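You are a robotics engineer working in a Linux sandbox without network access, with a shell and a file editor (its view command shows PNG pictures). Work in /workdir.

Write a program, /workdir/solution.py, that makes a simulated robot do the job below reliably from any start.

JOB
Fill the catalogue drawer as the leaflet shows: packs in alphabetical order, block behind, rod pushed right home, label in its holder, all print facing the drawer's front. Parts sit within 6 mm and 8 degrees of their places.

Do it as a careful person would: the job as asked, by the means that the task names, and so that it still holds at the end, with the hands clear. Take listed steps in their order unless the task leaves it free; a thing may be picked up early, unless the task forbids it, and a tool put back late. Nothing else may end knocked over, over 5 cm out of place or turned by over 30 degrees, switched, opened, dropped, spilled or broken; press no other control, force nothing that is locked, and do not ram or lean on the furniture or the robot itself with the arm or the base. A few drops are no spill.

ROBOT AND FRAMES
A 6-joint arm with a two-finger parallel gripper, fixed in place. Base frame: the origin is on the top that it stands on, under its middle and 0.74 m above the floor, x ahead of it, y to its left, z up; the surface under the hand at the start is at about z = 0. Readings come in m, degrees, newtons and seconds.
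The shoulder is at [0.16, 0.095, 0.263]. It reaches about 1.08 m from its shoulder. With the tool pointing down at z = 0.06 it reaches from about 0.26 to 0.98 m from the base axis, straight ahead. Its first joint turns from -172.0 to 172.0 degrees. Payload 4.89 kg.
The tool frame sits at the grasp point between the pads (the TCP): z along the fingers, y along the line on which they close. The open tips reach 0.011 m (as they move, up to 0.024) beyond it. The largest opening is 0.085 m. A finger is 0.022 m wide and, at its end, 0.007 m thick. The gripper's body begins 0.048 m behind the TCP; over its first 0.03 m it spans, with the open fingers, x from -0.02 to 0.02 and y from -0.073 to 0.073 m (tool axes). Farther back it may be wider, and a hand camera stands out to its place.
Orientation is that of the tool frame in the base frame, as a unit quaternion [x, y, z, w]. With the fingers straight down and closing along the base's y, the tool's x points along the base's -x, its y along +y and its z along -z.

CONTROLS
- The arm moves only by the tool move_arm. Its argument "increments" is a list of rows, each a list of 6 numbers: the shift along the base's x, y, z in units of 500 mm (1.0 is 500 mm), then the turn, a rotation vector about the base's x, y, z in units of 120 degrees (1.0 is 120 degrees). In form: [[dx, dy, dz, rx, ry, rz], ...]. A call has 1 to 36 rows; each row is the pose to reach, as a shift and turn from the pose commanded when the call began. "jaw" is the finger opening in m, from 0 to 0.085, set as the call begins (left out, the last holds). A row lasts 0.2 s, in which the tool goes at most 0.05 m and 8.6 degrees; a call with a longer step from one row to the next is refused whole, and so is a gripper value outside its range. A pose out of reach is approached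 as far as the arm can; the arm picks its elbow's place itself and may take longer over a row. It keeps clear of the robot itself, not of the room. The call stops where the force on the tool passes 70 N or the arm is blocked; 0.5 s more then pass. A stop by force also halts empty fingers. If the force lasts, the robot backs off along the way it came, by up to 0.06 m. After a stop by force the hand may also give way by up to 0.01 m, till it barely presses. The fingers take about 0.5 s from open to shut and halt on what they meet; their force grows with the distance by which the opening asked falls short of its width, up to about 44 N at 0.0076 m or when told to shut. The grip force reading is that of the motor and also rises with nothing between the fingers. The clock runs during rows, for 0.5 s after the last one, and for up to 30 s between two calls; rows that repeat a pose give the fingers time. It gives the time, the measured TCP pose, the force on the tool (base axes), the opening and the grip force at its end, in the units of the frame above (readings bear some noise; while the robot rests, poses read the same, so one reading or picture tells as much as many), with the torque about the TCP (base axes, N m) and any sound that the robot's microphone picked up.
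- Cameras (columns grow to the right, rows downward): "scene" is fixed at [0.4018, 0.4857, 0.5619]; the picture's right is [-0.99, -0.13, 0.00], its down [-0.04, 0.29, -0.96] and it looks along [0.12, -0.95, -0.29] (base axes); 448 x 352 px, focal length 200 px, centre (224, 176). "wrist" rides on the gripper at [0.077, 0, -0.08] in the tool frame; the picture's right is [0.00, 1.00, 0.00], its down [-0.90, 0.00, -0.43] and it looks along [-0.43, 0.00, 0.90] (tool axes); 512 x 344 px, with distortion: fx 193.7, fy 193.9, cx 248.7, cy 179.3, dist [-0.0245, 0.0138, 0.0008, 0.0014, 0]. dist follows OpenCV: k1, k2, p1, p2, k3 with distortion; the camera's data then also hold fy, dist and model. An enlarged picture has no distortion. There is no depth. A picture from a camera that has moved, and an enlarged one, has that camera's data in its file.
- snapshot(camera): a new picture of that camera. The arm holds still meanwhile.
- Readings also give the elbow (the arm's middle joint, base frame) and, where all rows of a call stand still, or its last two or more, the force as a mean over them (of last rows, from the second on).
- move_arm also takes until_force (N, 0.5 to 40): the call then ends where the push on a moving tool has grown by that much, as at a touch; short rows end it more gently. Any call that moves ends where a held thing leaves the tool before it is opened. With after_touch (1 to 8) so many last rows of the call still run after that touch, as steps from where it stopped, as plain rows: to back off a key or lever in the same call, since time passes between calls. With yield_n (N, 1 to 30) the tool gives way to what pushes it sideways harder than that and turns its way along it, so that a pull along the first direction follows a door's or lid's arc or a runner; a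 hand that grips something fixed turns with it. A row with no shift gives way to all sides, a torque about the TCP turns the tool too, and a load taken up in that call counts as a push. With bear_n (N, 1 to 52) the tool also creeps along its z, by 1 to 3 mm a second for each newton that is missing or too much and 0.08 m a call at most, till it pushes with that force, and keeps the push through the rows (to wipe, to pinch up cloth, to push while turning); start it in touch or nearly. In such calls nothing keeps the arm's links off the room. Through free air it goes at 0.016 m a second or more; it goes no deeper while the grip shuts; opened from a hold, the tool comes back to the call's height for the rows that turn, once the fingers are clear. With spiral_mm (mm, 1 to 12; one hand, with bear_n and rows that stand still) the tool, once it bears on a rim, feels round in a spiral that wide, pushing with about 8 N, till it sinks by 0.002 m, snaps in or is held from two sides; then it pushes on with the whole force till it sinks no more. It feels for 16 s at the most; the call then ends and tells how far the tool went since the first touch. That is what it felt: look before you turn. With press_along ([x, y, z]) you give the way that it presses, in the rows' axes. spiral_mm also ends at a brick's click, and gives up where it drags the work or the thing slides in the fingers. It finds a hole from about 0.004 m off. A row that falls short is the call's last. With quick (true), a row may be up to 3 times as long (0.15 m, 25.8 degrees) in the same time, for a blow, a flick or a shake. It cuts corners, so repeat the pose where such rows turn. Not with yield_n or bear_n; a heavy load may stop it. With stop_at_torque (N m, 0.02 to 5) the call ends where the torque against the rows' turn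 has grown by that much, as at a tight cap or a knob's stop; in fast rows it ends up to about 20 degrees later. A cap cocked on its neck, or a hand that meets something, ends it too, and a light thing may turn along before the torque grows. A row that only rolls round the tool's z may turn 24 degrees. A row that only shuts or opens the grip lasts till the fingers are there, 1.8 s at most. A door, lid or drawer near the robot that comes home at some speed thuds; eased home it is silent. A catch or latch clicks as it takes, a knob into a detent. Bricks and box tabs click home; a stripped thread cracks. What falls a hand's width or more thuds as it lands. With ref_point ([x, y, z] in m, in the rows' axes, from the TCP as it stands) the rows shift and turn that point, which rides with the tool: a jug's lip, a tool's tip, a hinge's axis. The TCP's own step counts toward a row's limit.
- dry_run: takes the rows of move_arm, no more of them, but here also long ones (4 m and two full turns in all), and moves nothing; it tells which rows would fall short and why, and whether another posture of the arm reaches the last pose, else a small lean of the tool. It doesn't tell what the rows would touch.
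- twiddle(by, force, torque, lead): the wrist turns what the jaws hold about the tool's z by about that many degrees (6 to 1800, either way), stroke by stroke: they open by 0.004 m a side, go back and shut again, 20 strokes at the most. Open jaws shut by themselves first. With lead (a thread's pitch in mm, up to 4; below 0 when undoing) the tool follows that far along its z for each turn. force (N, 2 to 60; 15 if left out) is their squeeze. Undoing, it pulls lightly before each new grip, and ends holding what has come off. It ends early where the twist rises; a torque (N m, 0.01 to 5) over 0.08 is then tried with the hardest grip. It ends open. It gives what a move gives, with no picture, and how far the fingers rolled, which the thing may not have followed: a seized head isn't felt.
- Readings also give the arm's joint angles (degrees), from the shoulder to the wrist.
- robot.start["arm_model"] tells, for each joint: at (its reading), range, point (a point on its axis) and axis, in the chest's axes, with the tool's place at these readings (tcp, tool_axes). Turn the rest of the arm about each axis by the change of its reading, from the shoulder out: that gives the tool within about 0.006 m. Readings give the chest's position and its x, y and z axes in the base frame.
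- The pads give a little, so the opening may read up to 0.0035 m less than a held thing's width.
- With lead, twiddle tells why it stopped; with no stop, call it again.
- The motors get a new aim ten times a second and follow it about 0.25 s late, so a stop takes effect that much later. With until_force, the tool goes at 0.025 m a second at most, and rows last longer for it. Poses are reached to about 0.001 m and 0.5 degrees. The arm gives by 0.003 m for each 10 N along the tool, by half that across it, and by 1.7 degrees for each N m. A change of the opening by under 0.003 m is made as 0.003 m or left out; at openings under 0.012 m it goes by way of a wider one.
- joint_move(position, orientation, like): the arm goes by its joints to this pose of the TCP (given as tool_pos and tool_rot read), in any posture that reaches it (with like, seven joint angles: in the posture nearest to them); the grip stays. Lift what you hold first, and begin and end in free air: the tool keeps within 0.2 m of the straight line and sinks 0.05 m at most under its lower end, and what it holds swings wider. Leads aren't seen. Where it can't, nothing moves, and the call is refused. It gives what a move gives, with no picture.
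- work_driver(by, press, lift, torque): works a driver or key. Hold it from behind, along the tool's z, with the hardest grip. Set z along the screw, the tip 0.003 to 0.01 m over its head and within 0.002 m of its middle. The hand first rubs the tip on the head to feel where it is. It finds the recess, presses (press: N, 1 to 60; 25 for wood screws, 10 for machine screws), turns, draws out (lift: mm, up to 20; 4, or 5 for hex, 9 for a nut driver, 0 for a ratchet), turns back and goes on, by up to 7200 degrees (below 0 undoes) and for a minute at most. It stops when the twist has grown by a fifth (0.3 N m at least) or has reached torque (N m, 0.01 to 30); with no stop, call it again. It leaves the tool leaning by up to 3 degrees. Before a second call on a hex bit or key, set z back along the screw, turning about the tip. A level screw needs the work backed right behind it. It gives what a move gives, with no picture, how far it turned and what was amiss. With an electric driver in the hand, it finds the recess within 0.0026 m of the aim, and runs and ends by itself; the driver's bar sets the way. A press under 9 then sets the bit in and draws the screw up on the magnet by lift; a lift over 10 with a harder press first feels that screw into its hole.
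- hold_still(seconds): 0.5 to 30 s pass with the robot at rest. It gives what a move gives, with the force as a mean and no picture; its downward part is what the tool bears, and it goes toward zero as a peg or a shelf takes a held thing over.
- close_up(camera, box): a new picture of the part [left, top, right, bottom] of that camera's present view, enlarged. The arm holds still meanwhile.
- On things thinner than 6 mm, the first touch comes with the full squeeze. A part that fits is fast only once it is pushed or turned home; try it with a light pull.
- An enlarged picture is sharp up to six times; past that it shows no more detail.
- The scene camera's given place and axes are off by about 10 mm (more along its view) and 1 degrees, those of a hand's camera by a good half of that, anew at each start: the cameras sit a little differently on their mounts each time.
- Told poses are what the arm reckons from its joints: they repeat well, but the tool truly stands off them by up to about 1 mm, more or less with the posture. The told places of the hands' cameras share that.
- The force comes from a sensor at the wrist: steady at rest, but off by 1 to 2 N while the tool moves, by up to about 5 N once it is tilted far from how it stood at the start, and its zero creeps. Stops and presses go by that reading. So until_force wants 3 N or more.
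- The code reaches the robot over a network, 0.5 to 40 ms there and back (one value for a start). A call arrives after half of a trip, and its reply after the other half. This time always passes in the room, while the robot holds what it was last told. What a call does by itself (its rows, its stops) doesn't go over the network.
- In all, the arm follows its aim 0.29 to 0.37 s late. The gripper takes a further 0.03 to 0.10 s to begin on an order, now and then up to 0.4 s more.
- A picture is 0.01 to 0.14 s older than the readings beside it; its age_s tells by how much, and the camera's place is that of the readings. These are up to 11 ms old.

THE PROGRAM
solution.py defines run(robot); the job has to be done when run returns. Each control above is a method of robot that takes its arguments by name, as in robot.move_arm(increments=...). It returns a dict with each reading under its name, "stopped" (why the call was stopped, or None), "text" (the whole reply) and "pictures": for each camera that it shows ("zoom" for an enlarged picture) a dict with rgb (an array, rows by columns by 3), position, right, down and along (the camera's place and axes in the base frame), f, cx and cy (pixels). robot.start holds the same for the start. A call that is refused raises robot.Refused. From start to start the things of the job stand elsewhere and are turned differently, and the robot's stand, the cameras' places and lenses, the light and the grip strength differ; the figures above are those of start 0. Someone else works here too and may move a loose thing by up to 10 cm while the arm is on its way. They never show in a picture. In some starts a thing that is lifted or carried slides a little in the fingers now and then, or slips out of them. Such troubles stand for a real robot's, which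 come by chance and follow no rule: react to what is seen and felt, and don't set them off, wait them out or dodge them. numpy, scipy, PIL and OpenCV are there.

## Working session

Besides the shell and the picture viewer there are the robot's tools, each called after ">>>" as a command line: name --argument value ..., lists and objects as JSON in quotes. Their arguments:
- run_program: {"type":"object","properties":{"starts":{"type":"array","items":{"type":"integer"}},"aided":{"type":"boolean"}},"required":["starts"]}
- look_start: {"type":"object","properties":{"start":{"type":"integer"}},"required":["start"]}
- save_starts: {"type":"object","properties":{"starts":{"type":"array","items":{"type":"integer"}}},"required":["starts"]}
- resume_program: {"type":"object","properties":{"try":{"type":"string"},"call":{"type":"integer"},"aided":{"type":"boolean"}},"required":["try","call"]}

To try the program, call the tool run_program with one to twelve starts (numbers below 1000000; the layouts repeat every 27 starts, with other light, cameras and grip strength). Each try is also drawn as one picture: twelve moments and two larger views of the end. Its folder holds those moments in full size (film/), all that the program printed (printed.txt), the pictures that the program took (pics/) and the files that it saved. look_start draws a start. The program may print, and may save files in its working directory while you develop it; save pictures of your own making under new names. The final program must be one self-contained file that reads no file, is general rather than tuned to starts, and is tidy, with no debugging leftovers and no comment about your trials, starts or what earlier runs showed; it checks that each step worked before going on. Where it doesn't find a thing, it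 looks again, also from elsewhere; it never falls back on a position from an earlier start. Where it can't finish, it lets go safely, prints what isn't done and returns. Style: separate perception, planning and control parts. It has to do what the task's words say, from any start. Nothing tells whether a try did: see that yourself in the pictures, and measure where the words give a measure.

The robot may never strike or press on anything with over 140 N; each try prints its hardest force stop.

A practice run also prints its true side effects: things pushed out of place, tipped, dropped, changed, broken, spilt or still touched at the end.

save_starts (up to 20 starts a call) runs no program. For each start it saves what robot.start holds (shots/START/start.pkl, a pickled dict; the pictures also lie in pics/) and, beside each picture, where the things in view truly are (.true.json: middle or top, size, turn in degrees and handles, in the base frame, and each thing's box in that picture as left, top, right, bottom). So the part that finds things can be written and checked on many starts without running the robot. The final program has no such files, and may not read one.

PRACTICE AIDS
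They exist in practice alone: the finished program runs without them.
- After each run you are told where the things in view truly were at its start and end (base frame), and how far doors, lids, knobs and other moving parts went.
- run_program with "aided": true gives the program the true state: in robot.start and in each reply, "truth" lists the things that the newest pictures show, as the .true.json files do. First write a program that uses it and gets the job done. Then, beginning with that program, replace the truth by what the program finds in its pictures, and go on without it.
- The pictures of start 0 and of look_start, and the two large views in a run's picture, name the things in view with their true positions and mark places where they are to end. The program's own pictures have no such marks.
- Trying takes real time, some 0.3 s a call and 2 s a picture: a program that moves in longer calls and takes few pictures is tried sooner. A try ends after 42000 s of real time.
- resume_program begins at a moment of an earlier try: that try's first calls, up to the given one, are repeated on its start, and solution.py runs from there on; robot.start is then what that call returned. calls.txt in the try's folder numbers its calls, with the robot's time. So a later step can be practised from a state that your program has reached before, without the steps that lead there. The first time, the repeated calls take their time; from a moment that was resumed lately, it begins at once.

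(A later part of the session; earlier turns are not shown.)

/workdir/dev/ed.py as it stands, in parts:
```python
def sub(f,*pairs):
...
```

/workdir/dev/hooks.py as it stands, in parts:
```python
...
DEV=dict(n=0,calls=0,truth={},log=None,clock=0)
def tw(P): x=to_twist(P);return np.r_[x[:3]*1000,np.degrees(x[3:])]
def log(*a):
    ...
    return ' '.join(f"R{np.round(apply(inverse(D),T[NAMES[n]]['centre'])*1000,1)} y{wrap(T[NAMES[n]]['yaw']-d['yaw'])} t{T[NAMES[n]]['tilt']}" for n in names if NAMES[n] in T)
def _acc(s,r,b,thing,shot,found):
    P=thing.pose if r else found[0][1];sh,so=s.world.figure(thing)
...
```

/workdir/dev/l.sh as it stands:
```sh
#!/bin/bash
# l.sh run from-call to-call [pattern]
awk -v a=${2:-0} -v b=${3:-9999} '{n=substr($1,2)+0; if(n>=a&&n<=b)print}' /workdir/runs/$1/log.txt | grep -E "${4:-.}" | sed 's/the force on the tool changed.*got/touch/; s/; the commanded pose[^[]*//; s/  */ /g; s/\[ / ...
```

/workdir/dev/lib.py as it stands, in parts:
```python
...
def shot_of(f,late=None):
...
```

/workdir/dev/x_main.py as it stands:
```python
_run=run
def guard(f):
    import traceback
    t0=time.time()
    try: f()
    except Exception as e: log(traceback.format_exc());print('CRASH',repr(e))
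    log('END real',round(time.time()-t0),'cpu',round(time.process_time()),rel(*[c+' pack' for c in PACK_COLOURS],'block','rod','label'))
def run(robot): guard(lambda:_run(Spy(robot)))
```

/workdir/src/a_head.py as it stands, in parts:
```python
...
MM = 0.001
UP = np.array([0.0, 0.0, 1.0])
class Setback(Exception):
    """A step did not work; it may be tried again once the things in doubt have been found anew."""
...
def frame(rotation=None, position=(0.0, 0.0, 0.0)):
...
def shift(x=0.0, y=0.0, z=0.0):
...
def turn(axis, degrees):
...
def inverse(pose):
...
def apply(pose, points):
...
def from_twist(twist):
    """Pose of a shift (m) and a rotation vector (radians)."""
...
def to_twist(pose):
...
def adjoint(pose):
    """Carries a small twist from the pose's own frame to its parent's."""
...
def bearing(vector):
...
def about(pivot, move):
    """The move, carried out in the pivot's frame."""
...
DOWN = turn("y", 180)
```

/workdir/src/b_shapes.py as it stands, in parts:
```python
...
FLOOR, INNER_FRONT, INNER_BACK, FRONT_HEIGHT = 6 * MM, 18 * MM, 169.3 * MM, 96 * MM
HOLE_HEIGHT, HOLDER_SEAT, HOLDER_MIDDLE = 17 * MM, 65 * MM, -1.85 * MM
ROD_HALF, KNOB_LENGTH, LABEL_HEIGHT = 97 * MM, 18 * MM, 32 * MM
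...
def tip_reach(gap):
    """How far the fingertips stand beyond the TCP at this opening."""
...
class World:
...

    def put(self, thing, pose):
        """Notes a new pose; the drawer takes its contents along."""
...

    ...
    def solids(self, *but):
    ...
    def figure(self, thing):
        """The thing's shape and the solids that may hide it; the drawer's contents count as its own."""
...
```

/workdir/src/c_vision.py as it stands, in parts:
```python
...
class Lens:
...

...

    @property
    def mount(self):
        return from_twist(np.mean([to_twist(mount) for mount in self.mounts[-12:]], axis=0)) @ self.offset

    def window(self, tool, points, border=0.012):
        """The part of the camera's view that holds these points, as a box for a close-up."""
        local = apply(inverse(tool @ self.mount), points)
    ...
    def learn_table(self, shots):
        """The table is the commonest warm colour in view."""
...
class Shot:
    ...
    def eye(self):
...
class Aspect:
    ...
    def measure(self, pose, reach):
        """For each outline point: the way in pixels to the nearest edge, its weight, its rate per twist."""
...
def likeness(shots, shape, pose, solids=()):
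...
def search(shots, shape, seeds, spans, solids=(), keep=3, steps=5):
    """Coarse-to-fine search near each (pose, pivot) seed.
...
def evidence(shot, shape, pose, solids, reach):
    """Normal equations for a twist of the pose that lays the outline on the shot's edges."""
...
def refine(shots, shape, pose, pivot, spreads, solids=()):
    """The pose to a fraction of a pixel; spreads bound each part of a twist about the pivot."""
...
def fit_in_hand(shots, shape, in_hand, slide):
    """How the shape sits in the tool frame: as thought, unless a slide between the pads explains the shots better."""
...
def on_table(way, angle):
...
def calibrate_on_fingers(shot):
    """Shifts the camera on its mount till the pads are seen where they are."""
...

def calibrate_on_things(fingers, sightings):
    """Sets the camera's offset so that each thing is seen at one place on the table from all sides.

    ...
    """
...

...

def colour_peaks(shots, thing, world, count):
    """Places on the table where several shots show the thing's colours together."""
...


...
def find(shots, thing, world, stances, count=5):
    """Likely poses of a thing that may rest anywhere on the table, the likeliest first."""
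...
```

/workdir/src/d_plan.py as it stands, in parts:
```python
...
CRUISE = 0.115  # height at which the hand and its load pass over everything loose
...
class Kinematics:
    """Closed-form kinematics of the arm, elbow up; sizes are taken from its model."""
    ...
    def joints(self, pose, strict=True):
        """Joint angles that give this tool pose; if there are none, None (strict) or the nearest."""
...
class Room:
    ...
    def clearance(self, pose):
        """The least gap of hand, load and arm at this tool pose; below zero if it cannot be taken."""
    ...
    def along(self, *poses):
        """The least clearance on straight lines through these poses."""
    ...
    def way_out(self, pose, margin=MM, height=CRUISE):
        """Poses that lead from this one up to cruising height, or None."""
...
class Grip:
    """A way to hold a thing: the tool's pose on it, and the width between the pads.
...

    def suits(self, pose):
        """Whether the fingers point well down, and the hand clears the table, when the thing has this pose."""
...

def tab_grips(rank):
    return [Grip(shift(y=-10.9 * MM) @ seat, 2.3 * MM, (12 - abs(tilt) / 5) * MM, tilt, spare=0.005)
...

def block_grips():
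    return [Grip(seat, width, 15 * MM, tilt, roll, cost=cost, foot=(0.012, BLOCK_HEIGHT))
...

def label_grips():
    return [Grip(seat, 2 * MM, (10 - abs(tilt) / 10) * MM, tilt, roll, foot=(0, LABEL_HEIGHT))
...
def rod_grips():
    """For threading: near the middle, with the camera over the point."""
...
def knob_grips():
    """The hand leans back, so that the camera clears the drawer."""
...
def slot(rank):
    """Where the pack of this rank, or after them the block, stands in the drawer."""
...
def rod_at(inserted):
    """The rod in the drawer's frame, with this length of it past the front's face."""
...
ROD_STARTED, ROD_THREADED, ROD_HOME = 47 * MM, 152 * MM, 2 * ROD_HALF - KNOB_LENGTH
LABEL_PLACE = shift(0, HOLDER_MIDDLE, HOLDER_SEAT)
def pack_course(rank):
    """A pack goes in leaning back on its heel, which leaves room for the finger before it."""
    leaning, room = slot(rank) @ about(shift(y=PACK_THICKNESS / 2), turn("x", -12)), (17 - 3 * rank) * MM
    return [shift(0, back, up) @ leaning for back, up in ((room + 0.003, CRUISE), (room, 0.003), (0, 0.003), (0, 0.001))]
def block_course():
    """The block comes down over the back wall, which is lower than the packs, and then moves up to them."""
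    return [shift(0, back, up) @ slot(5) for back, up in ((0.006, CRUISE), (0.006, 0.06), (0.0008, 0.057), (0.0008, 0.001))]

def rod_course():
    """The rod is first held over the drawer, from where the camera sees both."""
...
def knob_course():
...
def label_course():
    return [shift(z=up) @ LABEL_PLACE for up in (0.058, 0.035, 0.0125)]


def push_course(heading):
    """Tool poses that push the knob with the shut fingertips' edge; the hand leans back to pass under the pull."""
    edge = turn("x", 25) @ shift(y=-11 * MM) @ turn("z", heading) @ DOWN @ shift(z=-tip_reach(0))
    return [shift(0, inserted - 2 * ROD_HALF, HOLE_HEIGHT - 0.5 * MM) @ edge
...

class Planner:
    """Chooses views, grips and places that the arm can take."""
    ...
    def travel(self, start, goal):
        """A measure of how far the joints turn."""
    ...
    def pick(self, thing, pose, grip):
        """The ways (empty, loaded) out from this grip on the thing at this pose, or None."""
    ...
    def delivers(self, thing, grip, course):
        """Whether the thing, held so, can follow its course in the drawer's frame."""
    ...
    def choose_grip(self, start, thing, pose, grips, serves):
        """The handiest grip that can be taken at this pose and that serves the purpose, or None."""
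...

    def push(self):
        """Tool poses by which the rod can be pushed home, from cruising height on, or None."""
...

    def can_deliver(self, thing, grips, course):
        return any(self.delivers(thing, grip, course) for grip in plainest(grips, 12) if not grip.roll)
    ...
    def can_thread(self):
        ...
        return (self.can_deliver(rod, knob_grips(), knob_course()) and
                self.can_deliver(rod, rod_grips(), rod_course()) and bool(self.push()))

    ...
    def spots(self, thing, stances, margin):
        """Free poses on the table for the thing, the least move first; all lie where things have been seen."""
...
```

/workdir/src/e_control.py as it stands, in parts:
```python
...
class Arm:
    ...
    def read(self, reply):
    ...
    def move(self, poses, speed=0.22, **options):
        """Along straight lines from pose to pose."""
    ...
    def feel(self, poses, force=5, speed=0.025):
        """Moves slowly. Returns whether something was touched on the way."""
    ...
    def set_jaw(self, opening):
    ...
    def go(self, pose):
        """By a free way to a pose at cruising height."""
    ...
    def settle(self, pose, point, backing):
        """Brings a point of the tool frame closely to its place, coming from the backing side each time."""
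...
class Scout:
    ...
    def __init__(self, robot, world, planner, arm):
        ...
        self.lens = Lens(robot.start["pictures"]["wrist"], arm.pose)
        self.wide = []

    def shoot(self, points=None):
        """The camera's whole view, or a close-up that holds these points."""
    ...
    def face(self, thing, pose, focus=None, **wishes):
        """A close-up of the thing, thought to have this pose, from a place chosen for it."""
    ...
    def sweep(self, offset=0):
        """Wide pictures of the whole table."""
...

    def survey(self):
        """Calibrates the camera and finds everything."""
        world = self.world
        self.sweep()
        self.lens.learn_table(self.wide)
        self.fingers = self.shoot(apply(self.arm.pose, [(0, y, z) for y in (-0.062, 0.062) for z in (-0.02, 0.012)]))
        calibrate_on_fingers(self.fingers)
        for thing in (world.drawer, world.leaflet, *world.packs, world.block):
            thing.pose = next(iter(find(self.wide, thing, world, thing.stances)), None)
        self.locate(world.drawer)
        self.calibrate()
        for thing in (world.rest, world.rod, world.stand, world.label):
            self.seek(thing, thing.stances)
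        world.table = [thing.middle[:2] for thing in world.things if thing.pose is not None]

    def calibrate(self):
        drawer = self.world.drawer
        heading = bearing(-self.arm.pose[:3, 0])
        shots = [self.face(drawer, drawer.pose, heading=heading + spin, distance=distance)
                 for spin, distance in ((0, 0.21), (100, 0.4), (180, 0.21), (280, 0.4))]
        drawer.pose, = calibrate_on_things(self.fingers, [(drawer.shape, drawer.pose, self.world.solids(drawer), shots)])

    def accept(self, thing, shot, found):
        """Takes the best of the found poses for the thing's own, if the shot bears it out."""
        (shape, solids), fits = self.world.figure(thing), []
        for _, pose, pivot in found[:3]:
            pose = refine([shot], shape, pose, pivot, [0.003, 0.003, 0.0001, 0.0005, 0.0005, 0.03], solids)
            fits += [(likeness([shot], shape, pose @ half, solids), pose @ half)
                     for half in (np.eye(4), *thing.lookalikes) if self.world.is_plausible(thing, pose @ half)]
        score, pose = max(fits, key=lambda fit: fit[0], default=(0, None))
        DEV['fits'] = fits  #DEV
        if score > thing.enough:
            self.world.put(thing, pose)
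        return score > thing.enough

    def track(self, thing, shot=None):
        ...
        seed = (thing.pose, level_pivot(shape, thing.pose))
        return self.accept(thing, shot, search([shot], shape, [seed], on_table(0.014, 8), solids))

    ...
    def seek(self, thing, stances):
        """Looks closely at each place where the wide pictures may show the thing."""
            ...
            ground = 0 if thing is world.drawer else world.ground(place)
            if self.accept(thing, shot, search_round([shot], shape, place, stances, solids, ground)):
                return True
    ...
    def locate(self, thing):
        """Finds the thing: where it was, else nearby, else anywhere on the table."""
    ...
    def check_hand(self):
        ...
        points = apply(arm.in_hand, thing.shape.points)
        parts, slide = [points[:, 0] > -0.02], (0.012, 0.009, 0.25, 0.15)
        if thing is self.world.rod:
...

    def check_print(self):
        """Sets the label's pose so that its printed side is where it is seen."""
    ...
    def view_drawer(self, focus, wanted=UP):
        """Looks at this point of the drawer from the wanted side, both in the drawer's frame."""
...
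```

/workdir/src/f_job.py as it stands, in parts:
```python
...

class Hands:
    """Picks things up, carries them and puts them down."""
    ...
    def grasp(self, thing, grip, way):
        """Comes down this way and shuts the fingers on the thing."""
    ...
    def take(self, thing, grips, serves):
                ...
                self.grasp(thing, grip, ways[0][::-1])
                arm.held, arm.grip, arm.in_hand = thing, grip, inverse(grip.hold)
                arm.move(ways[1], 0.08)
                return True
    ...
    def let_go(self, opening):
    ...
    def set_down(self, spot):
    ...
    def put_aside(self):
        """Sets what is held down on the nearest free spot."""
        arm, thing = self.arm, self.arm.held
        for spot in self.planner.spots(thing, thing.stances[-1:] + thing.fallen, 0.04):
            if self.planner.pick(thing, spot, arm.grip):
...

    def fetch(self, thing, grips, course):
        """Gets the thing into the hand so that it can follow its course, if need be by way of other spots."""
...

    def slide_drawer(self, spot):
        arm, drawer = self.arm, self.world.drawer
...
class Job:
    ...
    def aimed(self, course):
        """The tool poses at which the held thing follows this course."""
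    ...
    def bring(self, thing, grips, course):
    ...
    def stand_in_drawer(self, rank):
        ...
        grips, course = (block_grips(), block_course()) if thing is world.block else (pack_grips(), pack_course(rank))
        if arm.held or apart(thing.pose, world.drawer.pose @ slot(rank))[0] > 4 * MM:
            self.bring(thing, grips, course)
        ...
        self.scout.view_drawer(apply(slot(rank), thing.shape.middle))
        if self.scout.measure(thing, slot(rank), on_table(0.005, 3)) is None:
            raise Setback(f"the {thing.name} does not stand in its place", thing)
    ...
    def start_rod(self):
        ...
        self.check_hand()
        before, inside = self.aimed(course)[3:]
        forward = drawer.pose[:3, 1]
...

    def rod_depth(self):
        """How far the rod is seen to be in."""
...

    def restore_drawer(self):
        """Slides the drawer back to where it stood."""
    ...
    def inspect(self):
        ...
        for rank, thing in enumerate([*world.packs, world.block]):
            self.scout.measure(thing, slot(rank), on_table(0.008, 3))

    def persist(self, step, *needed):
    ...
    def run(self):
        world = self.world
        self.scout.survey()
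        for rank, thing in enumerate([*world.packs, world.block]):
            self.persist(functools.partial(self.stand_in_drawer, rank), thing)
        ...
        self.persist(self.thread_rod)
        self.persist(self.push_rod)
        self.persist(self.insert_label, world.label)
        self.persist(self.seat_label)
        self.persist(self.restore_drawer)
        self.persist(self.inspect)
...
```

View /workdir/pics/m.png

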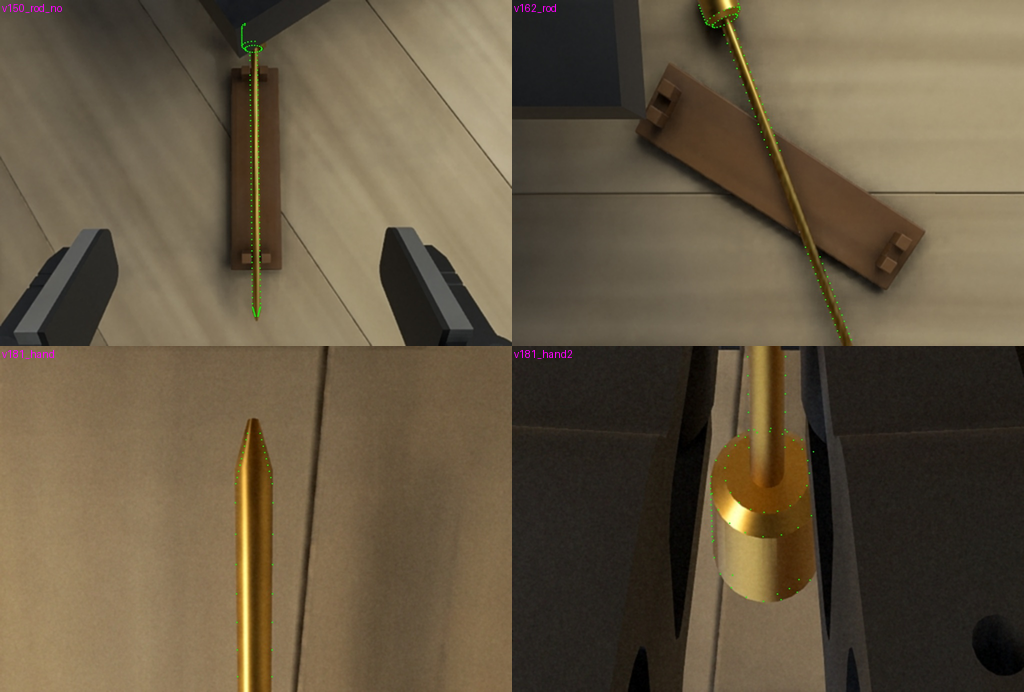

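```bash
cd /workdir && cat > /tmp/e.py <<'EOF'
exec(open('dev/ed.py').read())
sub('src/c_vision.py',
(('def calibrate_on_things(','def colour_peaks('),'''def calibrate_on_thing(fingers, shots, shape, pose, solids):
    """Sets the camera's offset so that a thing is seen at one place on the table from all sides.

    Returns that pose, or None if the shots do not agree on one.
    """
    lens, links, pivot = fingers.lens, [], frame(position=shape.middle)

    def link(shot, figure, seen, screens, play):
        middle = frame(position=figure.middle)
        seen = refine([shot], figure, seen, middle, [0.004] * 3 + [0.015] * 3, screens)
        weight = evidence(shot, figure, seen, screens, 1.2)[0]
        slack = adjoint(middle) * np.repeat(play, 3)
        links.append((shot, inverse(shot.eye) @ seen, np.linalg.solve(np.eye(6) + weight @ slack @ slack.T, weight)))
        return likeness([shot], figure, seen, screens)

    link(fingers, fingers.hand, fingers.tool, (), (0.2 * MM, 0.01))
    for shot in shots:
        seen = search([shot], shape, [(pose, pivot)], [0.012, 0.012, 0.004, 0, 0, 0.04], solids)[0][1]
        if link(shot, shape, seen, solids, (0.4 * MM, 0.002)) < 0.25:
            return None
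    spreads = np.array([0.01] * 3 + [0.012] * 3 + [0.1, 0.1, 0.0005, 0.001, 0.001, 1])
    offset, total = lens.offset, np.r_[to_twist(lens.offset), np.zeros(6)]
    for softness in (1e6, 1e3, 100, 30, 30, 30):
        matrix, vector = np.diag(spreads ** -2), -total / spreads ** 2
        for shot, view, weight in links:
            rate = np.c_[-adjoint(inverse(view)), np.eye(6) * (shot is not fingers)]
            error = to_twist(inverse(shot.tool if shot is fingers else pose) @ shot.told @ offset @ view)
            weight = weight / (1 + error @ weight @ error / softness)
            matrix, vector = matrix + rate.T @ weight @ rate, vector + rate.T @ weight @ error
        step = np.linalg.solve(matrix, vector)
        offset, pose, total = offset @ from_twist(step[:6]), pose @ from_twist(step[6:]), total + step
    misses = [apply(shot.told @ offset @ view - pose, shape.middle)[:2] for shot, view, _ in links[1:]]
    log('calibration', tw(offset), np.linalg.norm(misses, axis=1) * 1000)  #DEV
    if np.linalg.norm(misses, axis=1).max() > 2.5 * MM:
        return None
    lens.offset = offset
    return pose


'''))
sub('src/e_control.py',
(('    def survey(self):','    def accept('),'''    def survey(self):
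        """Finds the larger things, and roughly the camera's place on the hand."""
        world = self.world
        self.sweep()
        self.lens.learn_table(self.wide)
        self.fingers = self.shoot(apply(self.arm.pose, [(0, y, z) for y in (-0.062, 0.062) for z in (-0.02, 0.012)]))
        calibrate_on_fingers(self.fingers)
        for thing in (world.drawer, world.leaflet, *world.packs, world.block):
            thing.pose = next(iter(find(self.wide, thing, world, thing.stances)), None)
            if world.drawer.pose is None:
                raise Setback("the drawer is not to be found")
        self.locate(world.drawer)

    def calibrate(self):
        """Finds the camera's true place on the hand from four views of the drawer."""
        drawer = self.world.drawer
        heading = bearing(-self.arm.pose[:3, 0])
        shots = [self.face(drawer, drawer.pose, heading=heading + spin, distance=distance)
                 for spin, distance in ((0, 0.21), (100, 0.4), (180, 0.21), (280, 0.4))]
        pose = calibrate_on_thing(self.fingers, shots, drawer.shape, drawer.pose, self.world.solids(drawer))
        if pose is None:
            raise Setback("the drawer did not stay in its place while it was looked at", drawer)
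        drawer.pose = pose

    def find_small_things(self):
        world = self.world
        for thing in (world.rest, world.rod, world.stand, world.label):
            self.seek(thing, thing.stances)
        world.table = [thing.middle[:2] for thing in world.things if thing.pose is not None]

'''),
('''    def accept(self, thing, shot, found):''','''    def accept(self, thing, shot, found, enough):'''),
('''        if score > thing.enough:
            self.world.put(thing, pose)
        return score > thing.enough''','''        if score > enough:
            self.world.put(thing, pose)
        return score > enough'''),
('on_table(0.014, 8), solids))','on_table(0.014, 8), solids), thing.enough - 0.1)'),
('stances, solids, ground)):','stances, solids, ground), thing.enough):'),
('        self.wide = []\n\n    def shoot','        self.wide, self.fingers = [], None\n\n    def shoot'),
(('        parts, slide = [points[:, 0] > -0.02]','    def check_print'),'''        parts, slide, least = [points[:, 0] > -0.02], (0.012, 0.009, 0.25, 0.15), 0
        if thing is self.world.rod:
            parts = [side * thing.shape.points[:, 0] > 0.075 for side in (1, -1)]
            slide, least = (0.012, 0.001, 0.15, 0), 5 * MM
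        shots = [self.shoot(apply(arm.pose, points[part])) for part in parts]
        score, in_hand = fit_in_hand(shots, thing.shape, arm.in_hand, slide)
        DEV['hand'] = score, shots, in_hand  #DEV
        if score > 0.25 and np.linalg.norm(apply(in_hand, thing.shape.points) - points, axis=1).max() > least:
            arm.in_hand, thing.pose = in_hand, arm.pose @ in_hand
        return score > 0.25

'''))
sub('dev/hooks.py',('def _acc(s,r,b,thing,shot,found):','def _acc(s,r,b,thing,shot,found,*a):'))
sub('src/d_plan.py',
('''    def suits(self, pose):''','''    def in_hand(self, tool, pose):
        """How a thing sits in the tool frame once the pads, shut on it at these poses, have centred it."""
        return from_twist(to_twist(inverse(tool) @ pose @ self.approach) * (1, 0, 1, 0, 1, 0)) @ inverse(self.hold)

    def suits(self, pose):'''),
(('def tab_grips(','def block_grips('),''),
('(17 - 3 * rank) * MM','(17 - rank) * MM'),
('((0.006, CRUISE), (0.006, 0.06),','((0.014, CRUISE), (0.014, 0.06),'),
('''def label_grips():''','''def follower_grips():
    """Deep on the block's handle, to move it along the drawer."""
    return [Grip(seat, 18 * MM, (18 - abs(tilt) / 5) * MM, tilt, spare=0.008)
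            for seat in sides(0, BLOCK_HEIGHT) for tilt in (0, 12, -12, 24, -24)]


def label_grips():'''),
('for up in (0.058, 0.035, 0.0125)]','for up in (0.058, 0.04, 0.0125)]'),
('''def push_course(heading):''','''def press_course(heading):
    """Tool poses that press the label down with the shut fingertips."""
    return [shift(0, -0.006, HOLDER_SEAT + LABEL_HEIGHT + up) @ turn("z", heading) @ DOWN @ shift(z=-tip_reach(0))
            for up in (0.035, 0.0005)]


def push_course(heading):'''),
(('    def push(self):','    def can_deliver('),'''    def push(self, thing, courses):
        """Tool poses for the first of these courses that the shut fingers can take, from cruising height on, or None."""
        room = self.room(0, ignore=[thing])
        for course in courses:
            poses = [self.world.drawer.pose @ step for step in course]
            way = room.along(*poses) > -2 * MM and room.way_out(poses[0])
            if way:
                return way[::-1] + poses
        return None

'''),
('bool(self.push()))','bool(self.push(rod, push_courses())))'),
('def push_course(heading):','def push_courses():'),
('def press_course(heading):','def press_courses():'),
('''    return [shift(0, -0.006, HOLDER_SEAT + LABEL_HEIGHT + up) @ turn("z", heading) @ DOWN @ shift(z=-tip_reach(0))
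            for up in (0.035, 0.0005)]''','''    return [[shift(0, -0.006, HOLDER_SEAT + LABEL_HEIGHT + up) @ turn("z", heading) @ DOWN @ shift(z=-tip_reach(0))
             for up in (0.035, 0.0005)] for heading in (0, 180, 90, 270)]'''),
(('    edge = turn("x", 25)','class Planner'),'''    edges = [turn("x", 25) @ shift(y=-11 * MM) @ turn("z", heading) @ DOWN @ shift(z=-tip_reach(0)) for heading in (-90, 90)]
    return [[shift(0, inserted - 2 * ROD_HALF, HOLE_HEIGHT - 0.5 * MM) @ edge
             for inserted in (ROD_THREADED - 0.012, ROD_HOME + 4 * MM)] for edge in edges]


'''))
sub('src/f_job.py',
('thing, grip, inverse(grip.hold)\n','thing, grip, grip.in_hand(arm.pose, thing.pose)\n'),
(('        for spot in self.planner.spots(thing, thing.stances[-1:] + thing.fallen, 0.04):','    def fetch('),'''        stances = [shift(z=drop) @ stance for stance in thing.stances[-1:] + thing.fallen for drop in (0, 6 * MM)]
        for spot in self.planner.spots(thing, list(filter(arm.grip.suits, stances))[:1], 0.04):
            if self.planner.pick(thing, spot, arm.grip):
                self.set_down(spot)
                thing.pose = None
                return
        raise Setback(f"there is no room for the {thing.name}")

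'''),
('''    def slide_drawer(self, spot):''','''    def take_hold(self, thing, grips):
        """Grips a part that sits in the drawer, without lifting it. Returns the grip."""
        arm = self.arm
        for grip in sorted(grips, key=lambda grip: grip.cost + self.planner.travel(arm.aim, thing.pose @ grip.hold)):
            way = self.planner.room(grip.opening, ignore=[thing]).way_out(thing.pose @ grip.approach, -MM)
            if way:
                arm.go(way[-1])
                self.grasp(thing, grip, way[::-1])
                return grip
        raise Setback(f"the {thing.name} cannot be reached", self.world.drawer)

    def push(self, thing, courses, force):
        """Pushes a part in the drawer to its stop with the shut fingers."""
        arm, poses = self.arm, self.planner.push(thing, courses)
        if poses is None:
            raise Setback(f"the {thing.name} cannot be reached", self.world.drawer)
        arm.go(poses[0])
        arm.set_jaw(0)
        if arm.feel(poses[:-1]):
            raise Setback(f"the fingers met something on the way to the {thing.name}", self.world.drawer)
        arm.feel(poses[-1:], force, 0.008)
        log('pushed', arm.force @ self.world.drawer.pose[:3, :3], tw(inverse(poses[-1]) @ arm.pose))  #DEV
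        arm.move(poses[-2::-1], 0.08)

    def feed(self, length, unloaded):
        """Moves the held rod on into the drawer, giving way to what presses it sideways."""
        arm, axes = self.arm, self.world.drawer.pose[:3, :3]
        start, offset = arm.aim, np.zeros(3)
        for offset[1] in np.linspace(0, length, 2 + int(length / 0.014))[1:]:
            stuck = arm.feel([frame(position=axes @ offset) @ start], 7, 0.012)
            load = (arm.force - unloaded) @ axes
            log('feed', load, offset * 1000)  #DEV
            offset += 0.3 * MM * (load - load.clip(-0.8, 0.8))
            if stuck:
                break

    def slide_drawer(self, spot):'''),
('on_table(0.005, 3)) is None','[0.004, 0.012, 0, 0, 0, 0.06]) is None'),
('world.drawer.pose @ slot(rank))[0] > 4 * MM:','world.drawer.pose @ slot(rank))[0] > 8 * MM:'),
(('        before, inside = self.aimed(course)[3:]','    def rod_depth('),'''        before, axes = self.aimed(course)[3], drawer.pose[:3, :3]
        for across, up in trials((0, -3, 3), (0, -3, 3, -6, 6), 2.5):
            aside = frame(position=axes @ (across, 0, up))
            arm.settle(aside @ before, apply(arm.in_hand, (ROD_HALF, 0, 0)), -4 * MM * axes[:, 1])
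            outside, unloaded = arm.aim, arm.force
            log('settled', tw(inverse(drawer.pose @ course[3]) @ rod.pose))  #DEV
            if self.rod_enters(unloaded):
                self.hands.feed(ROD_STARTED - self.world.rod_depth, unloaded)
                self.hands.let_go(0.014)
                self.world.filed.append(rod)
                arm.move([frame(position=axes @ (0, -0.01, 0.03)) @ arm.aim], 0.03)
                return
            arm.move([outside], 0.02)
        arm.move(self.aimed(course)[2:3], 0.05)
        self.hands.put_aside()
        raise Setback("the rod does not find the hole", drawer, rod)

    def rod_enters(self, unloaded):
        """Pushes the rod at the front. It is in the hole if it goes on lightly, or holds against a light pull."""
        arm, world, forward = self.arm, self.world, self.world.drawer.pose[:3, 1]
        arm.feel([frame(position=0.012 * forward) @ arm.aim], 3, 0.006)
        log('touch', world.rod_depth * 1000, (arm.force - unloaded) @ world.drawer.pose[:3, :3])  #DEV
        if world.rod_depth < 3.5 * MM:
            return False
        self.hands.feed(0.016 - world.rod_depth, unloaded)
        push = (unloaded - arm.force) @ forward
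        arm.move([frame(position=-0.004 * forward) @ arm.aim], 0.01)
        log('pull', (arm.force - unloaded) @ world.drawer.pose[:3, :3])  #DEV
        return push < 2.5 or (arm.force - unloaded) @ forward > 1.2

'''),
(('    def rod_depth(','    def restore_drawer('),'''    def see_rod(self):
        """How far the rod is seen to be in. While most of it is out, it hangs a little."""
        depth = self.world.rod_depth
        self.scout.view_drawer((0, (depth - ROD_HOME) / 2, HOLE_HEIGHT), (0.45 * (depth > 0.13), -0.15, 1))
        hole = shift(x=ROD_HALF - depth + INNER_FRONT / 2)
        place = rod_at(depth) @ about(hole, turn("y", -3 * (depth < 0.12)))
        if self.scout.measure(self.world.rod, place, [0.025, 0.001, 0, 0, 0, 0.05], hole) is None:
            raise Setback("the rod is not to be seen in its hole", self.world.drawer)
        return self.world.rod_depth

    def thread_rod(self):
        """Holds the rod level by its knob and feeds it through the packs into the block."""
        arm, rod, drawer = self.arm, self.world.rod, self.world.drawer
        depth = self.see_rod()
        if depth > ROD_THREADED - 8 * MM:
            return
        grip = self.hands.take_hold(rod, [grip for grip in knob_grips() if self.planner.delivers(rod, grip, knob_course())])
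        unloaded = arm.force
        arm.move([drawer.pose @ rod_at(depth) @ grip.hold], 0.01)
        self.hands.feed(ROD_THREADED + 2 * MM - depth, unloaded)
        rod.pose = arm.pose @ inverse(grip.hold)
        self.hands.let_go(grip.width + 8 * MM)
        arm.move([frame(position=-0.015 * drawer.pose[:3, 1]) @ arm.aim], 0.03)
        if self.see_rod() < ROD_THREADED - 8 * MM:
            raise Setback("the rod is stuck on its way through the packs")

    def push_rod(self):
        world = self.world
        self.hands.push(world.rod, push_courses(), 8)
        world.rod.pose = world.drawer.pose @ rod_at(ROD_HOME)
        if self.see_rod() < ROD_HOME - 1.5 * MM:
            raise Setback("the rod is not right home")

    def close_up_packs(self):
        """The rod takes the packs along; moving the block forward brings them back to their places."""
        arm, block, drawer = self.arm, self.world.block, self.world.drawer
        for _ in range(4):
            self.scout.view_drawer(drawer.shape.middle)
            offset = self.scout.measure(self.world.packs[0], slot(0), IN_SLOT)
            if offset is None or self.scout.measure(block, slot(5), IN_SLOT) is None:
                raise Setback("the packs and the block are not to be seen in the drawer", drawer)
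            if offset[1, 3] < 3.5 * MM:
                return
            grip = self.hands.take_hold(block, follower_grips())
            arm.feel([frame(position=(1.2 * MM - offset[1, 3]) * drawer.pose[:3, 1]) @ arm.aim], 9, 0.004)
            log('closed', arm.force @ drawer.pose[:3, :3], arm.gap)  #DEV
            self.hands.let_go(grip.opening)
        raise Setback("the packs stand too far back")

    def insert_label(self):
        arm, label, drawer = self.arm, self.world.label, self.world.drawer
        course = label_course()
        if not arm.held:
            self.scout.check_print()
        self.bring(label, label_grips(), course)
        over, inside = self.aimed(course)[1:]
        for across, back in trials((0, -1.6, 1.6, -3.2, 3.2, -4.8, 4.8), (0, -1, 1), 0.7):
            aside = frame(position=drawer.pose[:3, :2] @ (across, back))
            arm.settle(aside @ over, arm.in_hand[:3, 3], 3 * MM * UP)
            outside = arm.aim
            log('settled', tw(inverse(drawer.pose @ course[1]) @ label.pose))  #DEV
            arm.feel([frame(position=inside[:3, 3] - over[:3, 3]) @ outside], 3, 0.005)
            log('inserted', tw(inverse(drawer.pose @ course[2]) @ label.pose), arm.force @ drawer.pose[:3, :3])  #DEV
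            if arm.pose[2, 3] < inside[2, 3] + 8 * MM:
                self.hands.let_go(0.01)
                self.world.filed.append(label)
                arm.move([shift(z=0.02) @ arm.aim], 0.03)
                return
            arm.move([outside], 0.02)
        raise Setback("the label does not go into its holder", drawer)

    def seat_label(self):
        """Presses the label down if it has not slid down by itself."""
        label = self.world.label
        for _ in range(3):
            self.scout.view_drawer(apply(LABEL_PLACE, label.shape.middle), (0, -0.6, 1))
            offset = self.scout.measure(label, shift(z=0.009) @ LABEL_PLACE, [0.002, 0, 0.012, 0, 0.05, 0])
            if offset is None:
                raise Setback("the label is not to be seen in its holder", self.world.drawer)
            if offset[2, 3] + 0.009 < 2.5 * MM:
                return
            self.hands.push(label, press_courses(), 8)
        raise Setback("the label does not go down in its holder")

'''),
('''        self.scout.survey()
''','''        self.persist(self.scout.survey)
        self.persist(self.scout.calibrate)
        self.persist(self.scout.find_small_things)
'''),
('''        self.persist(self.push_rod)
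''','''        self.persist(self.push_rod)
        self.persist(self.close_up_packs)
        self.persist(self.see_rod)
'''),
('on_table(0.008, 3))','IN_SLOT)'),('[0.004, 0.012, 0, 0, 0, 0.06]','IN_SLOT'),
('class Hands:','''IN_SLOT = (0.004, 0.012, 0, 0, 0, 0.06)  # how far from its slot a part is looked for, as a twist


class Hands:'''))
sub('src/b_shapes.py',('''    def put(self, thing, pose):''','''    @property
    def rod_depth(self):
        """How far the rod's point is past the face of the drawer's front."""
        return apply(inverse(self.drawer.pose) @ self.rod.pose, (ROD_HALF, 0, 0))[1]

    def put(self, thing, pose):'''))
sub('src/d_plan.py',('class Planner:','''def trials(across, other, weight):
    """Pairs of offsets (given in mm) at which to feel for an opening, the likeliest first."""
    return np.array(sorted(itertools.product(across, other), key=lambda pair: np.hypot(weight * pair[0], pair[1]))) * MM


class Planner:'''))
EOF
python /tmp/e.py && dev/build.sh dev/hooks.py dev/x_main.py && echo ok
```

```text
ok
```

>>> run_program --starts '[0,9,11,22]' --aided true

```text
start 0: the program ran to its end; ended at 606 s after 314 calls; force stops 0; side effects: none; picture: runs/023_start0/film.png
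truly, at the start (base frame, m): oak catalogue drawer middle [0.544, -0.336, 0.048], turned -92.0 degrees; red card pack middle [0.288, -0.414, 0.046], turned -53.0 degrees; yellow card pack middle [0.765, -0.104, 0.046], turned 139.0 degrees; green card pack middle [0.744, -0.415, 0.046], turned -21.0 degrees; blue card pack middle [0.766, -0.223, 0.046], turned 147.0 degrees; purple card pack middle [0.955, -0.332, 0.046], turned -156.0 degrees; follower block middle [0.779, -0.309, 0.048], turned 177.0 degrees; brass card rod middle [0.254, -0.103, 0.02], turned -85.0 degrees; drawer label middle [0.151, -0.313, 0.022], turned -149.0 degrees; catalogue leaflet middle [0.567, -0.581, 0.133], turned 176.0 degrees; rod rest middle [0.254, -0.103, 0.012], turned -175.0 degrees
truly, at the end (base frame, m): oak catalogue drawer middle [0.545, -0.336, 0.048], turned -92.0 degrees; red card pack middle [0.504, -0.335, 0.052], turned -92.0 degrees; yellow card pack middle [0.528, -0.336, 0.052], turned -92.0 degrees; green card pack middle [0.552, -0.336, 0.052], turned -92.0 degrees; blue card pack middle [0.576, -0.339, 0.052], turned -92.0 degrees; purple card pack middle [0.6, -0.339, 0.052], turned -92.0 degrees; follower block middle [0.624, -0.339, 0.054], turned -92.0 degrees; drawer label middle [0.151, -0.313, 0.022], turned -149.0 degrees; catalogue leaflet middle [0.567, -0.581, 0.133], turned 176.0 degrees; slotted label stand middle [0.151, -0.313, 0.007], turned -149.0 degrees; rod rest middle [0.254, -0.102, 0.012], turned -175.0 degrees
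CRASH Setback('the packs and the block are not to be seen in the drawer')

start 9: the program ran to its end; ended at 504 s after 257 calls; force stops 0; side effects: none; picture: runs/023_start9/film.png
truly, at the start (base frame, m): oak catalogue drawer middle [0.516, -0.233, 0.048], turned -94.0 degrees; red card pack middle [0.392, -0.372, 0.046], turned -167.0 degrees; yellow card pack middle [0.892, -0.16, 0.046], turned -167.0 degrees; green card pack middle [0.815, -0.431, 0.046], turned 157.0 degrees; blue card pack middle [0.745, -0.172, 0.046], turned 37.0 degrees; purple card pack middle [0.91, -0.27, 0.046], turned 156.0 degrees; follower block middle [0.704, -0.32, 0.048], turned 153.0 degrees; brass card rod middle [0.26, -0.29, 0.02], turned -71.0 degrees; drawer label middle [0.279, -0.455, 0.022], turned -175.0 degrees; rod rest middle [0.259, -0.29, 0.012], turned -161.0 degrees; slotted label stand middle [0.279, -0.455, 0.007], turned -175.0 degrees
truly, at the end (base frame, m): oak catalogue drawer middle [0.516, -0.233, 0.048], turned -94.0 degrees; red card pack middle [0.473, -0.229, 0.052], turned -94.0 degrees; yellow card pack middle [0.497, -0.232, 0.052], turned -94.0 degrees; green card pack middle [0.521, -0.234, 0.052], turned -94.0 degrees; blue card pack middle [0.545, -0.234, 0.052], turned -94.0 degrees; purple card pack middle [0.569, -0.237, 0.052], turned -94.0 degrees; follower block middle [0.594, -0.238, 0.054], turned 86.0 degrees; brass card rod middle [0.387, -0.224, 0.013], turned -94.0 degrees; drawer label middle [0.279, -0.455, 0.022], turned -175.0 degrees; rod rest middle [0.259, -0.29, 0.012], turned -161.0 degrees; slotted label stand middle [0.279, -0.455, 0.007], turned -175.0 degrees
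CRASH Setback('the rod cannot be reached')

start 11: the program ran to its end; ended at 493 s after 267 calls; force stops 0; side effects: none; picture: runs/023_start11/film.png
truly, at the start (base frame, m): oak catalogue drawer middle [0.25, 0.454, 0.048], turned -15.0 degrees; red card pack middle [0.323, 0.242, 0.046], turned 81.0 degrees; yellow card pack middle [0.107, 0.777, 0.046], turned -86.0 degrees; green card pack middle [0.451, 0.697, 0.046], turned -98.0 degrees; blue card pack middle [0.188, 0.721, 0.046], turned -71.0 degrees; purple card pack middle [0.353, 0.869, 0.046], turned 93.0 degrees; follower block middle [0.352, 0.719, 0.048], turned -85.0 degrees; brass card rod middle [0.247, 0.148, 0.02], turned 2.0 degrees; drawer label middle [0.341, 0.056, 0.022], turned -119.0 degrees; rod rest middle [0.247, 0.147, 0.012], turned -88.0 degrees; catalogue leaflet middle [0.611, 0.544, 0.133], turned -94.0 degrees; slotted label stand middle [0.341, 0.056, 0.007], turned -119.0 degrees
truly, at the end (base frame, m): oak catalogue drawer middle [0.251, 0.457, 0.048], turned 14.0 degrees; red card pack middle [0.261, 0.418, 0.052], turned 14.0 degrees; yellow card pack middle [0.256, 0.441, 0.052], turned 14.0 degrees; green card pack middle [0.25, 0.464, 0.052], turned 14.0 degrees; blue card pack middle [0.244, 0.488, 0.052], turned 14.0 degrees; purple card pack middle [0.237, 0.511, 0.052], turned 14.0 degrees; follower block middle [0.233, 0.534, 0.054], turned -166.0 degrees; drawer label middle [0.341, 0.056, 0.022], turned -119.0 degrees; rod rest middle [0.247, 0.147, 0.012], turned -88.0 degrees; catalogue leaflet middle [0.611, 0.544, 0.133], turned -94.0 degrees; slotted label stand middle [0.341, 0.056, 0.007], turned -119.0 degrees
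CRASH Setback('the packs and the block are not to be seen in the drawer')

start 22: the program ran to its end; ended at 447 s after 218 calls; force stops 0; side effects: none; picture: runs/023_start22/film.png
truly, at the start (base frame, m): oak catalogue drawer middle [0.533, -0.251, 0.048], turned -101.0 degrees; red card pack middle [0.282, -0.506, 0.046], turned 106.0 degrees; yellow card pack middle [0.906, -0.178, 0.046], turned -140.0 degrees; green card pack middle [0.81, -0.372, 0.046], turned 166.0 degrees; blue card pack middle [0.738, -0.135, 0.046], turned -1.0 degrees; purple card pack middle [0.98, -0.369, 0.046], turned 19.0 degrees; follower block middle [0.689, -0.436, 0.048], turned 1.0 degrees; brass card rod middle [0.306, -0.312, 0.02], turned -78.0 degrees; drawer label middle [0.112, -0.301, 0.022], turned 176.0 degrees; catalogue leaflet middle [0.542, -0.602, 0.133], turned -179.0 degrees; rod rest middle [0.306, -0.312, 0.012], turned -168.0 degrees
truly, at the end (base frame, m): oak catalogue drawer middle [0.533, -0.251, 0.048], turned -101.0 degrees; red card pack middle [0.491, -0.243, 0.052], turned -101.0 degrees; yellow card pack middle [0.515, -0.248, 0.052], turned -101.0 degrees; green card pack middle [0.539, -0.253, 0.052], turned -101.0 degrees; blue card pack middle [0.562, -0.256, 0.052], turned -101.0 degrees; purple card pack middle [0.586, -0.261, 0.052], turned -101.0 degrees; follower block middle [0.61, -0.266, 0.054], turned 79.0 degrees; brass card rod middle [0.406, -0.226, 0.013], turned -101.0 degrees; drawer label middle [0.112, -0.301, 0.022], turned 176.0 degrees; rod rest middle [0.305, -0.312, 0.012], turned -167.0 degrees; slotted label stand middle [0.112, -0.301, 0.007], turned 176.0 degrees; catalogue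 leaflet middle [0.542, -0.602, 0.133], turned -179.0 degrees
CRASH Setback('the rod cannot be reached')
```

```bash
cd /workdir && for r in 023_start0 023_start9 023_start11 023_start22; do echo == $r; dev/l.sh $r 0 999 'SETBACK|SOUND|SHORT|SETDOWN|SLIDE|calibration|settled|\] touch|pull|pushed|hand rod' | uniq -f2 | head -22; done; n=$(grep 'STEP close_up' runs/023_start0/log.txt | sed 's/\[\([0-9]*\).*/\1/'); dev/l.sh 023_start0 $n $((n+6)); ls runs/023_start0 | grep "_in" | tail -3; ls runs/023_start11 | grep "_in" | tail -3
```

```text
== 023_start0
[27 59] calibration [-6.52 3.34 13.69 0.01 -0.41 0.04] [0.16 0.1 0.1 0.16]
[44 94] SOUND heard: thud
[44 94] SETBACK the red pack slipped out of the fingers
[175 371] hand rod 0.37 [0.7 0.15 -0.37 0.01 -2.1 -1.24] gap 0.0045 [333.72 -329.39 17.01] nom [333.01 -329.53 17.39] T[334. -330. 19.] y-94.0 t4
[176 375] settled [-0.1 0.07 -0.07 -0.14 -0.11 -0.08]
[177 377] touch 0.2017255142721941 [0.11 -0.3 0.2 ]
[180 383] settled [-0.39 0.06 -3.07 -0.14 -0.11 -0.08]
[181 385] touch 0.22134295789946745 [-0.06 -1.2 0.2 ]
[183 389] settled [0.09 0.38 2.83 -0.14 -0.11 -0.08]
[184 391] touch 0.29336877218158475 [0.22 -0.79 0.2 ]
[187 397] settled [-0.03 0.47 -5.97 -0.15 0.02 -0.16]
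[188 400] touch 1.5226774129154796 [-1.1 0.07 -0.4 ]
[192 408] settled [0.39 0.09 5.53 -0.14 -0.11 -0.08]
[193 410] touch 0.10934311726387702 [-0.68 -0.72 -0.1 ]
[196 416] settled [-0.5 3.26 -0.08 -0.14 -0.11 -0.08]
[197 418] touch 0.4139507888025473 [-0.09 -0.4 -0.1 ]
[200 424] settled [-0.1 -3.03 -0.07 -0.14 -0.11 -0.08]
[201 426] touch 0.08794848654822274 [0.12 -0.5 0.2 ]
[205 434] settled [0.32 3.08 -3.28 -0.14 -0.11 -0.08]
[206 437] touch 0.3325870602413905 [-0.28 -0.71 -0.1 ]
[210 445] settled [-0.7 3.16 2.72 -0.14 -0.11 -0.08]
[211 447] touch 0.39241905514750264 [-0.1 -0. -0.3]
== 023_start9
[27 58] calibration [-1.23 3.16 7.78 0.32 -0.2 0.07] [0.14 0.14 0.46 0.17]
[61 127] SETBACK the yellow pack slipped out of the fingers
[153 324] SETBACK the rod is not where it was
[204 410] hand rod 0.49 [1.76 0.04 -0.01 0.01 1. 0.04] gap 0.0044 [308.55 -219.79 17.68] nom [306.78 -219.72 17.7 ] T[307. -220. 18.] y-94.0 t0
[209 423] settled [0.12 -0.17 0.19 -0.09 0.05 -0.11]
[210 427] touch 6.173051548285874 [0.5 0.03 -1.3 ]
[212 431] pull [-0.18 2.8 -1.4 ]
[222 448] SETBACK the rod cannot be reached
== 023_start11
[25 45] calibration [0.7 4.59 3.56 0.32 -0.36 -0.26] [0.26 0.1 0.11 0.14]
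[129 260] SOUND heard: thud
[129 260] SETBACK the block slipped out of the fingers
[150 302] SLIDE [-0.11 0.01 -0.37 0.05 -0.09 30. ] cpu 37
[173 351] hand rod 0.41 [0.72 0.07 -1.11 -0.02 1.53 0.46] gap 0.0045 [303.92 253.33 16.36] nom [304.16 252.65 17.46] T[304. 253. 18.] y14.0 t1
[178 364] settled [-0.12 0.02 -0.29 -0.07 -0.05 -0.12]
[179 367] touch 6.187912332272338 [0.03 -2.28 -1.4 ]
[181 370] pull [-0.27 2.55 -1.4 ]
[216 456] pushed [0.78 -7.84 1.11] [-1.9 0.21 -1.18 0.11 -0.25 -0.09]
[225 467] SETBACK the packs and the block are not to be seen in the drawer
== 023_start22
[27 58] calibration [0.16 1.74 14.14 -0.06 -0.61 0.01] [0.12 0.29 0.33 0.13]
[42 92] SETBACK the red pack slipped out of the fingers
[165 355] hand rod 0.45 [2.25 0.09 0.64 -0. 0.92 0.16] gap 0.0044 [329.48 -211.12 17.83] nom [327.25 -210.78 17.2 ] T[328. -211. 18.] y-101.0 t0
[170 368] settled [-0.26 -0.27 0.73 -0.18 0.19 -0.2 ]
[171 371] touch 5.994991214214831 [0.71 -2.61 -1.6 ]
[173 374] pull [0.18 3.29 -2.3 ]
[183 390] SETBACK the rod cannot be reached
[268 578] measure rod 0.49 [-0.39 3.21 -0. 0. 0. 1.51] R[1. 78.7 17. ] y0.0 t1
[268 578] STEP close_up_packs cpu 48
[270 580] accept drawer [0.57] [544.42 -335.96 48.41] -91.9 T[545. -336. 48.] y-92.0 t0
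[271 580] measure red pack 0.73 [-0.48 6.37 -0.05 -0. -0. 0.01] R[0.4 36.7 52. ] y0.0 t0
[272 580] measure block 0.28 [-0.25 1.69 0.02 0. 0. 1.03] R[0.2 156.8 54. ] y0.0 t0
[272 580] SETBACK the packs and the block are not to be seen in the drawer
[274 582] accept drawer [0.54] [544.27 -335.9 48.35] -92.0 T[545. -336. 48.] y-92.0 t0
v308_in.jpg
v313_in.jpg
v314_in.jpg
v261_in.jpg
v266_in.jpg
v267_in.jpg
```

```bash
cd /workdir && dev/l.sh 023_start0 212 268 'settled|\] touch|pull|pushed|feed|SETB' | tail -22; cat > /tmp/t.py <<'EOF'
exec(open('/workdir/dev/lib.py').read())
for run,n,k in (('023_start9',222,9),('023_start22',183,22),('023_start0',160,0)):
    f=[f for f in sorted(glob.glob(f'runs/{run}/s*.pkl')) if int(f[-7:-4])<=n+3][-1]
    s,W=shot_of(f);st=pickle.load(open(f'/workdir/shots/{k}/start.pkl','rb'));P=Planner(W,Kinematics(st));W.filed=[*W.packs,W.block]
    if k==0:
        g=P.choose_grip(s.tool,W.rod,W.rod.pose,rod_grips(),lambda q:P.delivers(W.rod,q,rod_course()));print(tw(g.hold@DOWN),g.roll);continue
    W.filed.append(W.rod)
    for g in knob_grips():
        T=W.rod.pose@g.approach;R=P.room(g.opening,ignore=[W.rod])
        print(run,P.delivers(W.rod,g,knob_course()),R.clearance(T),P.kinematics.joints(T,False),P.kinematics.high,P.kinematics.joints(W.drawer.pose@knob_course()[0]@g.hold))
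EOF
python /tmp/t.py; python dev/mont.py pics/m.png 3 0 0.42 runs/023_start0/v272_in.jpg runs/023_start0/v175_hand.jpg runs/023_start0/v175_hand2.jpg
```

```text
[215 455] settled [-0.59 -3.05 -3.17 -0.14 -0.11 -0.08]
[216 458] touch 0.7150715976946553 [-0.28 -0.51 0.4 ]
[222 470] settled [0.2 -3.12 2.63 -0.14 -0.11 -0.08]
[223 472] touch 0.7060566631302001 [0.23 -0.89 0.3 ]
[225 476] settled [-0.22 3.47 -5.88 -0.15 0.02 -0.16]
[226 480] touch 6.24261161076585 [0.72 -0.68 -0.4 ]
[227 482] feed [0.91 -3.27 -2.01] [0. 9.76 0. ]
[228 484] pull [0.7 3.32 -0.59]
[229 486] feed [0.91 -3.57 -0.21] [0. 11.27 0. ]
[230 488] feed [1.59 -2.95 -0.8 ] [0.03 22.54 0. ]
[231 490] feed [1.07 -2.27 -0.2 ] [0.27 33.81 -0. ]
[244 520] feed [-0.42 -2.41 -0.71] [0. 13.48 0. ]
[245 522] feed [0.18 -2.39 -0.91] [0. 26.97 0. ]
[246 524] feed [0.3 -2.89 -0.51] [0. 40.45 -0.03]
[247 526] feed [0.3 0.11 -0.6 ] [0. 53.94 -0.03]
[248 529] feed [0.7 -2.98 -0.81] [0. 67.42 -0.03]
[249 531] feed [0.68 -2.38 -1.01] [0. 80.91 -0.03]
[250 533] feed [0.12 -3.3 -0.21] [0. 94.39 -0.1 ]
[251 535] feed [0.62 -3.58 0.49] [0. 107.88 -0.1 ]
[263 570] pushed [-1.78 -6.57 2.29] [-2.33 -0.03 -0.8 0.38 -0.18 0.03]
023_start9 False -1.0 [-84.    26.55 162.49 192.12  72.33  99.87] [168. 110. 162. 271. 160. 173.] [-80.66  21.38 161.02 185.9   75.47 103.54]
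023_start9 True -0.00023225530833463626 [-78.74  23.43 160.03 186.84  77.51 -74.97] [168. 110. 162. 271. 160. 173.] [-75.63  19.22 158.38 180.76  80.58 -71.62]
023_start22 False -1.0 [-78.01  29.71 162.56 199.34  73.46 113.52] [168. 110. 162. 271. 160. 173.] [-74.69  23.62 160.68 191.01  76.61 117.01]
023_start22 True -0.0014302936256794935 [-73.14  25.18 159.64 190.85  78.52 -62.03] [168. 110. 162. 271. 160. 173.] [-70.17  20.52 157.58 183.21  81.45 -58.88]
[  0.    -8.5   19.1    0.   -37.42 176.07] -24
```

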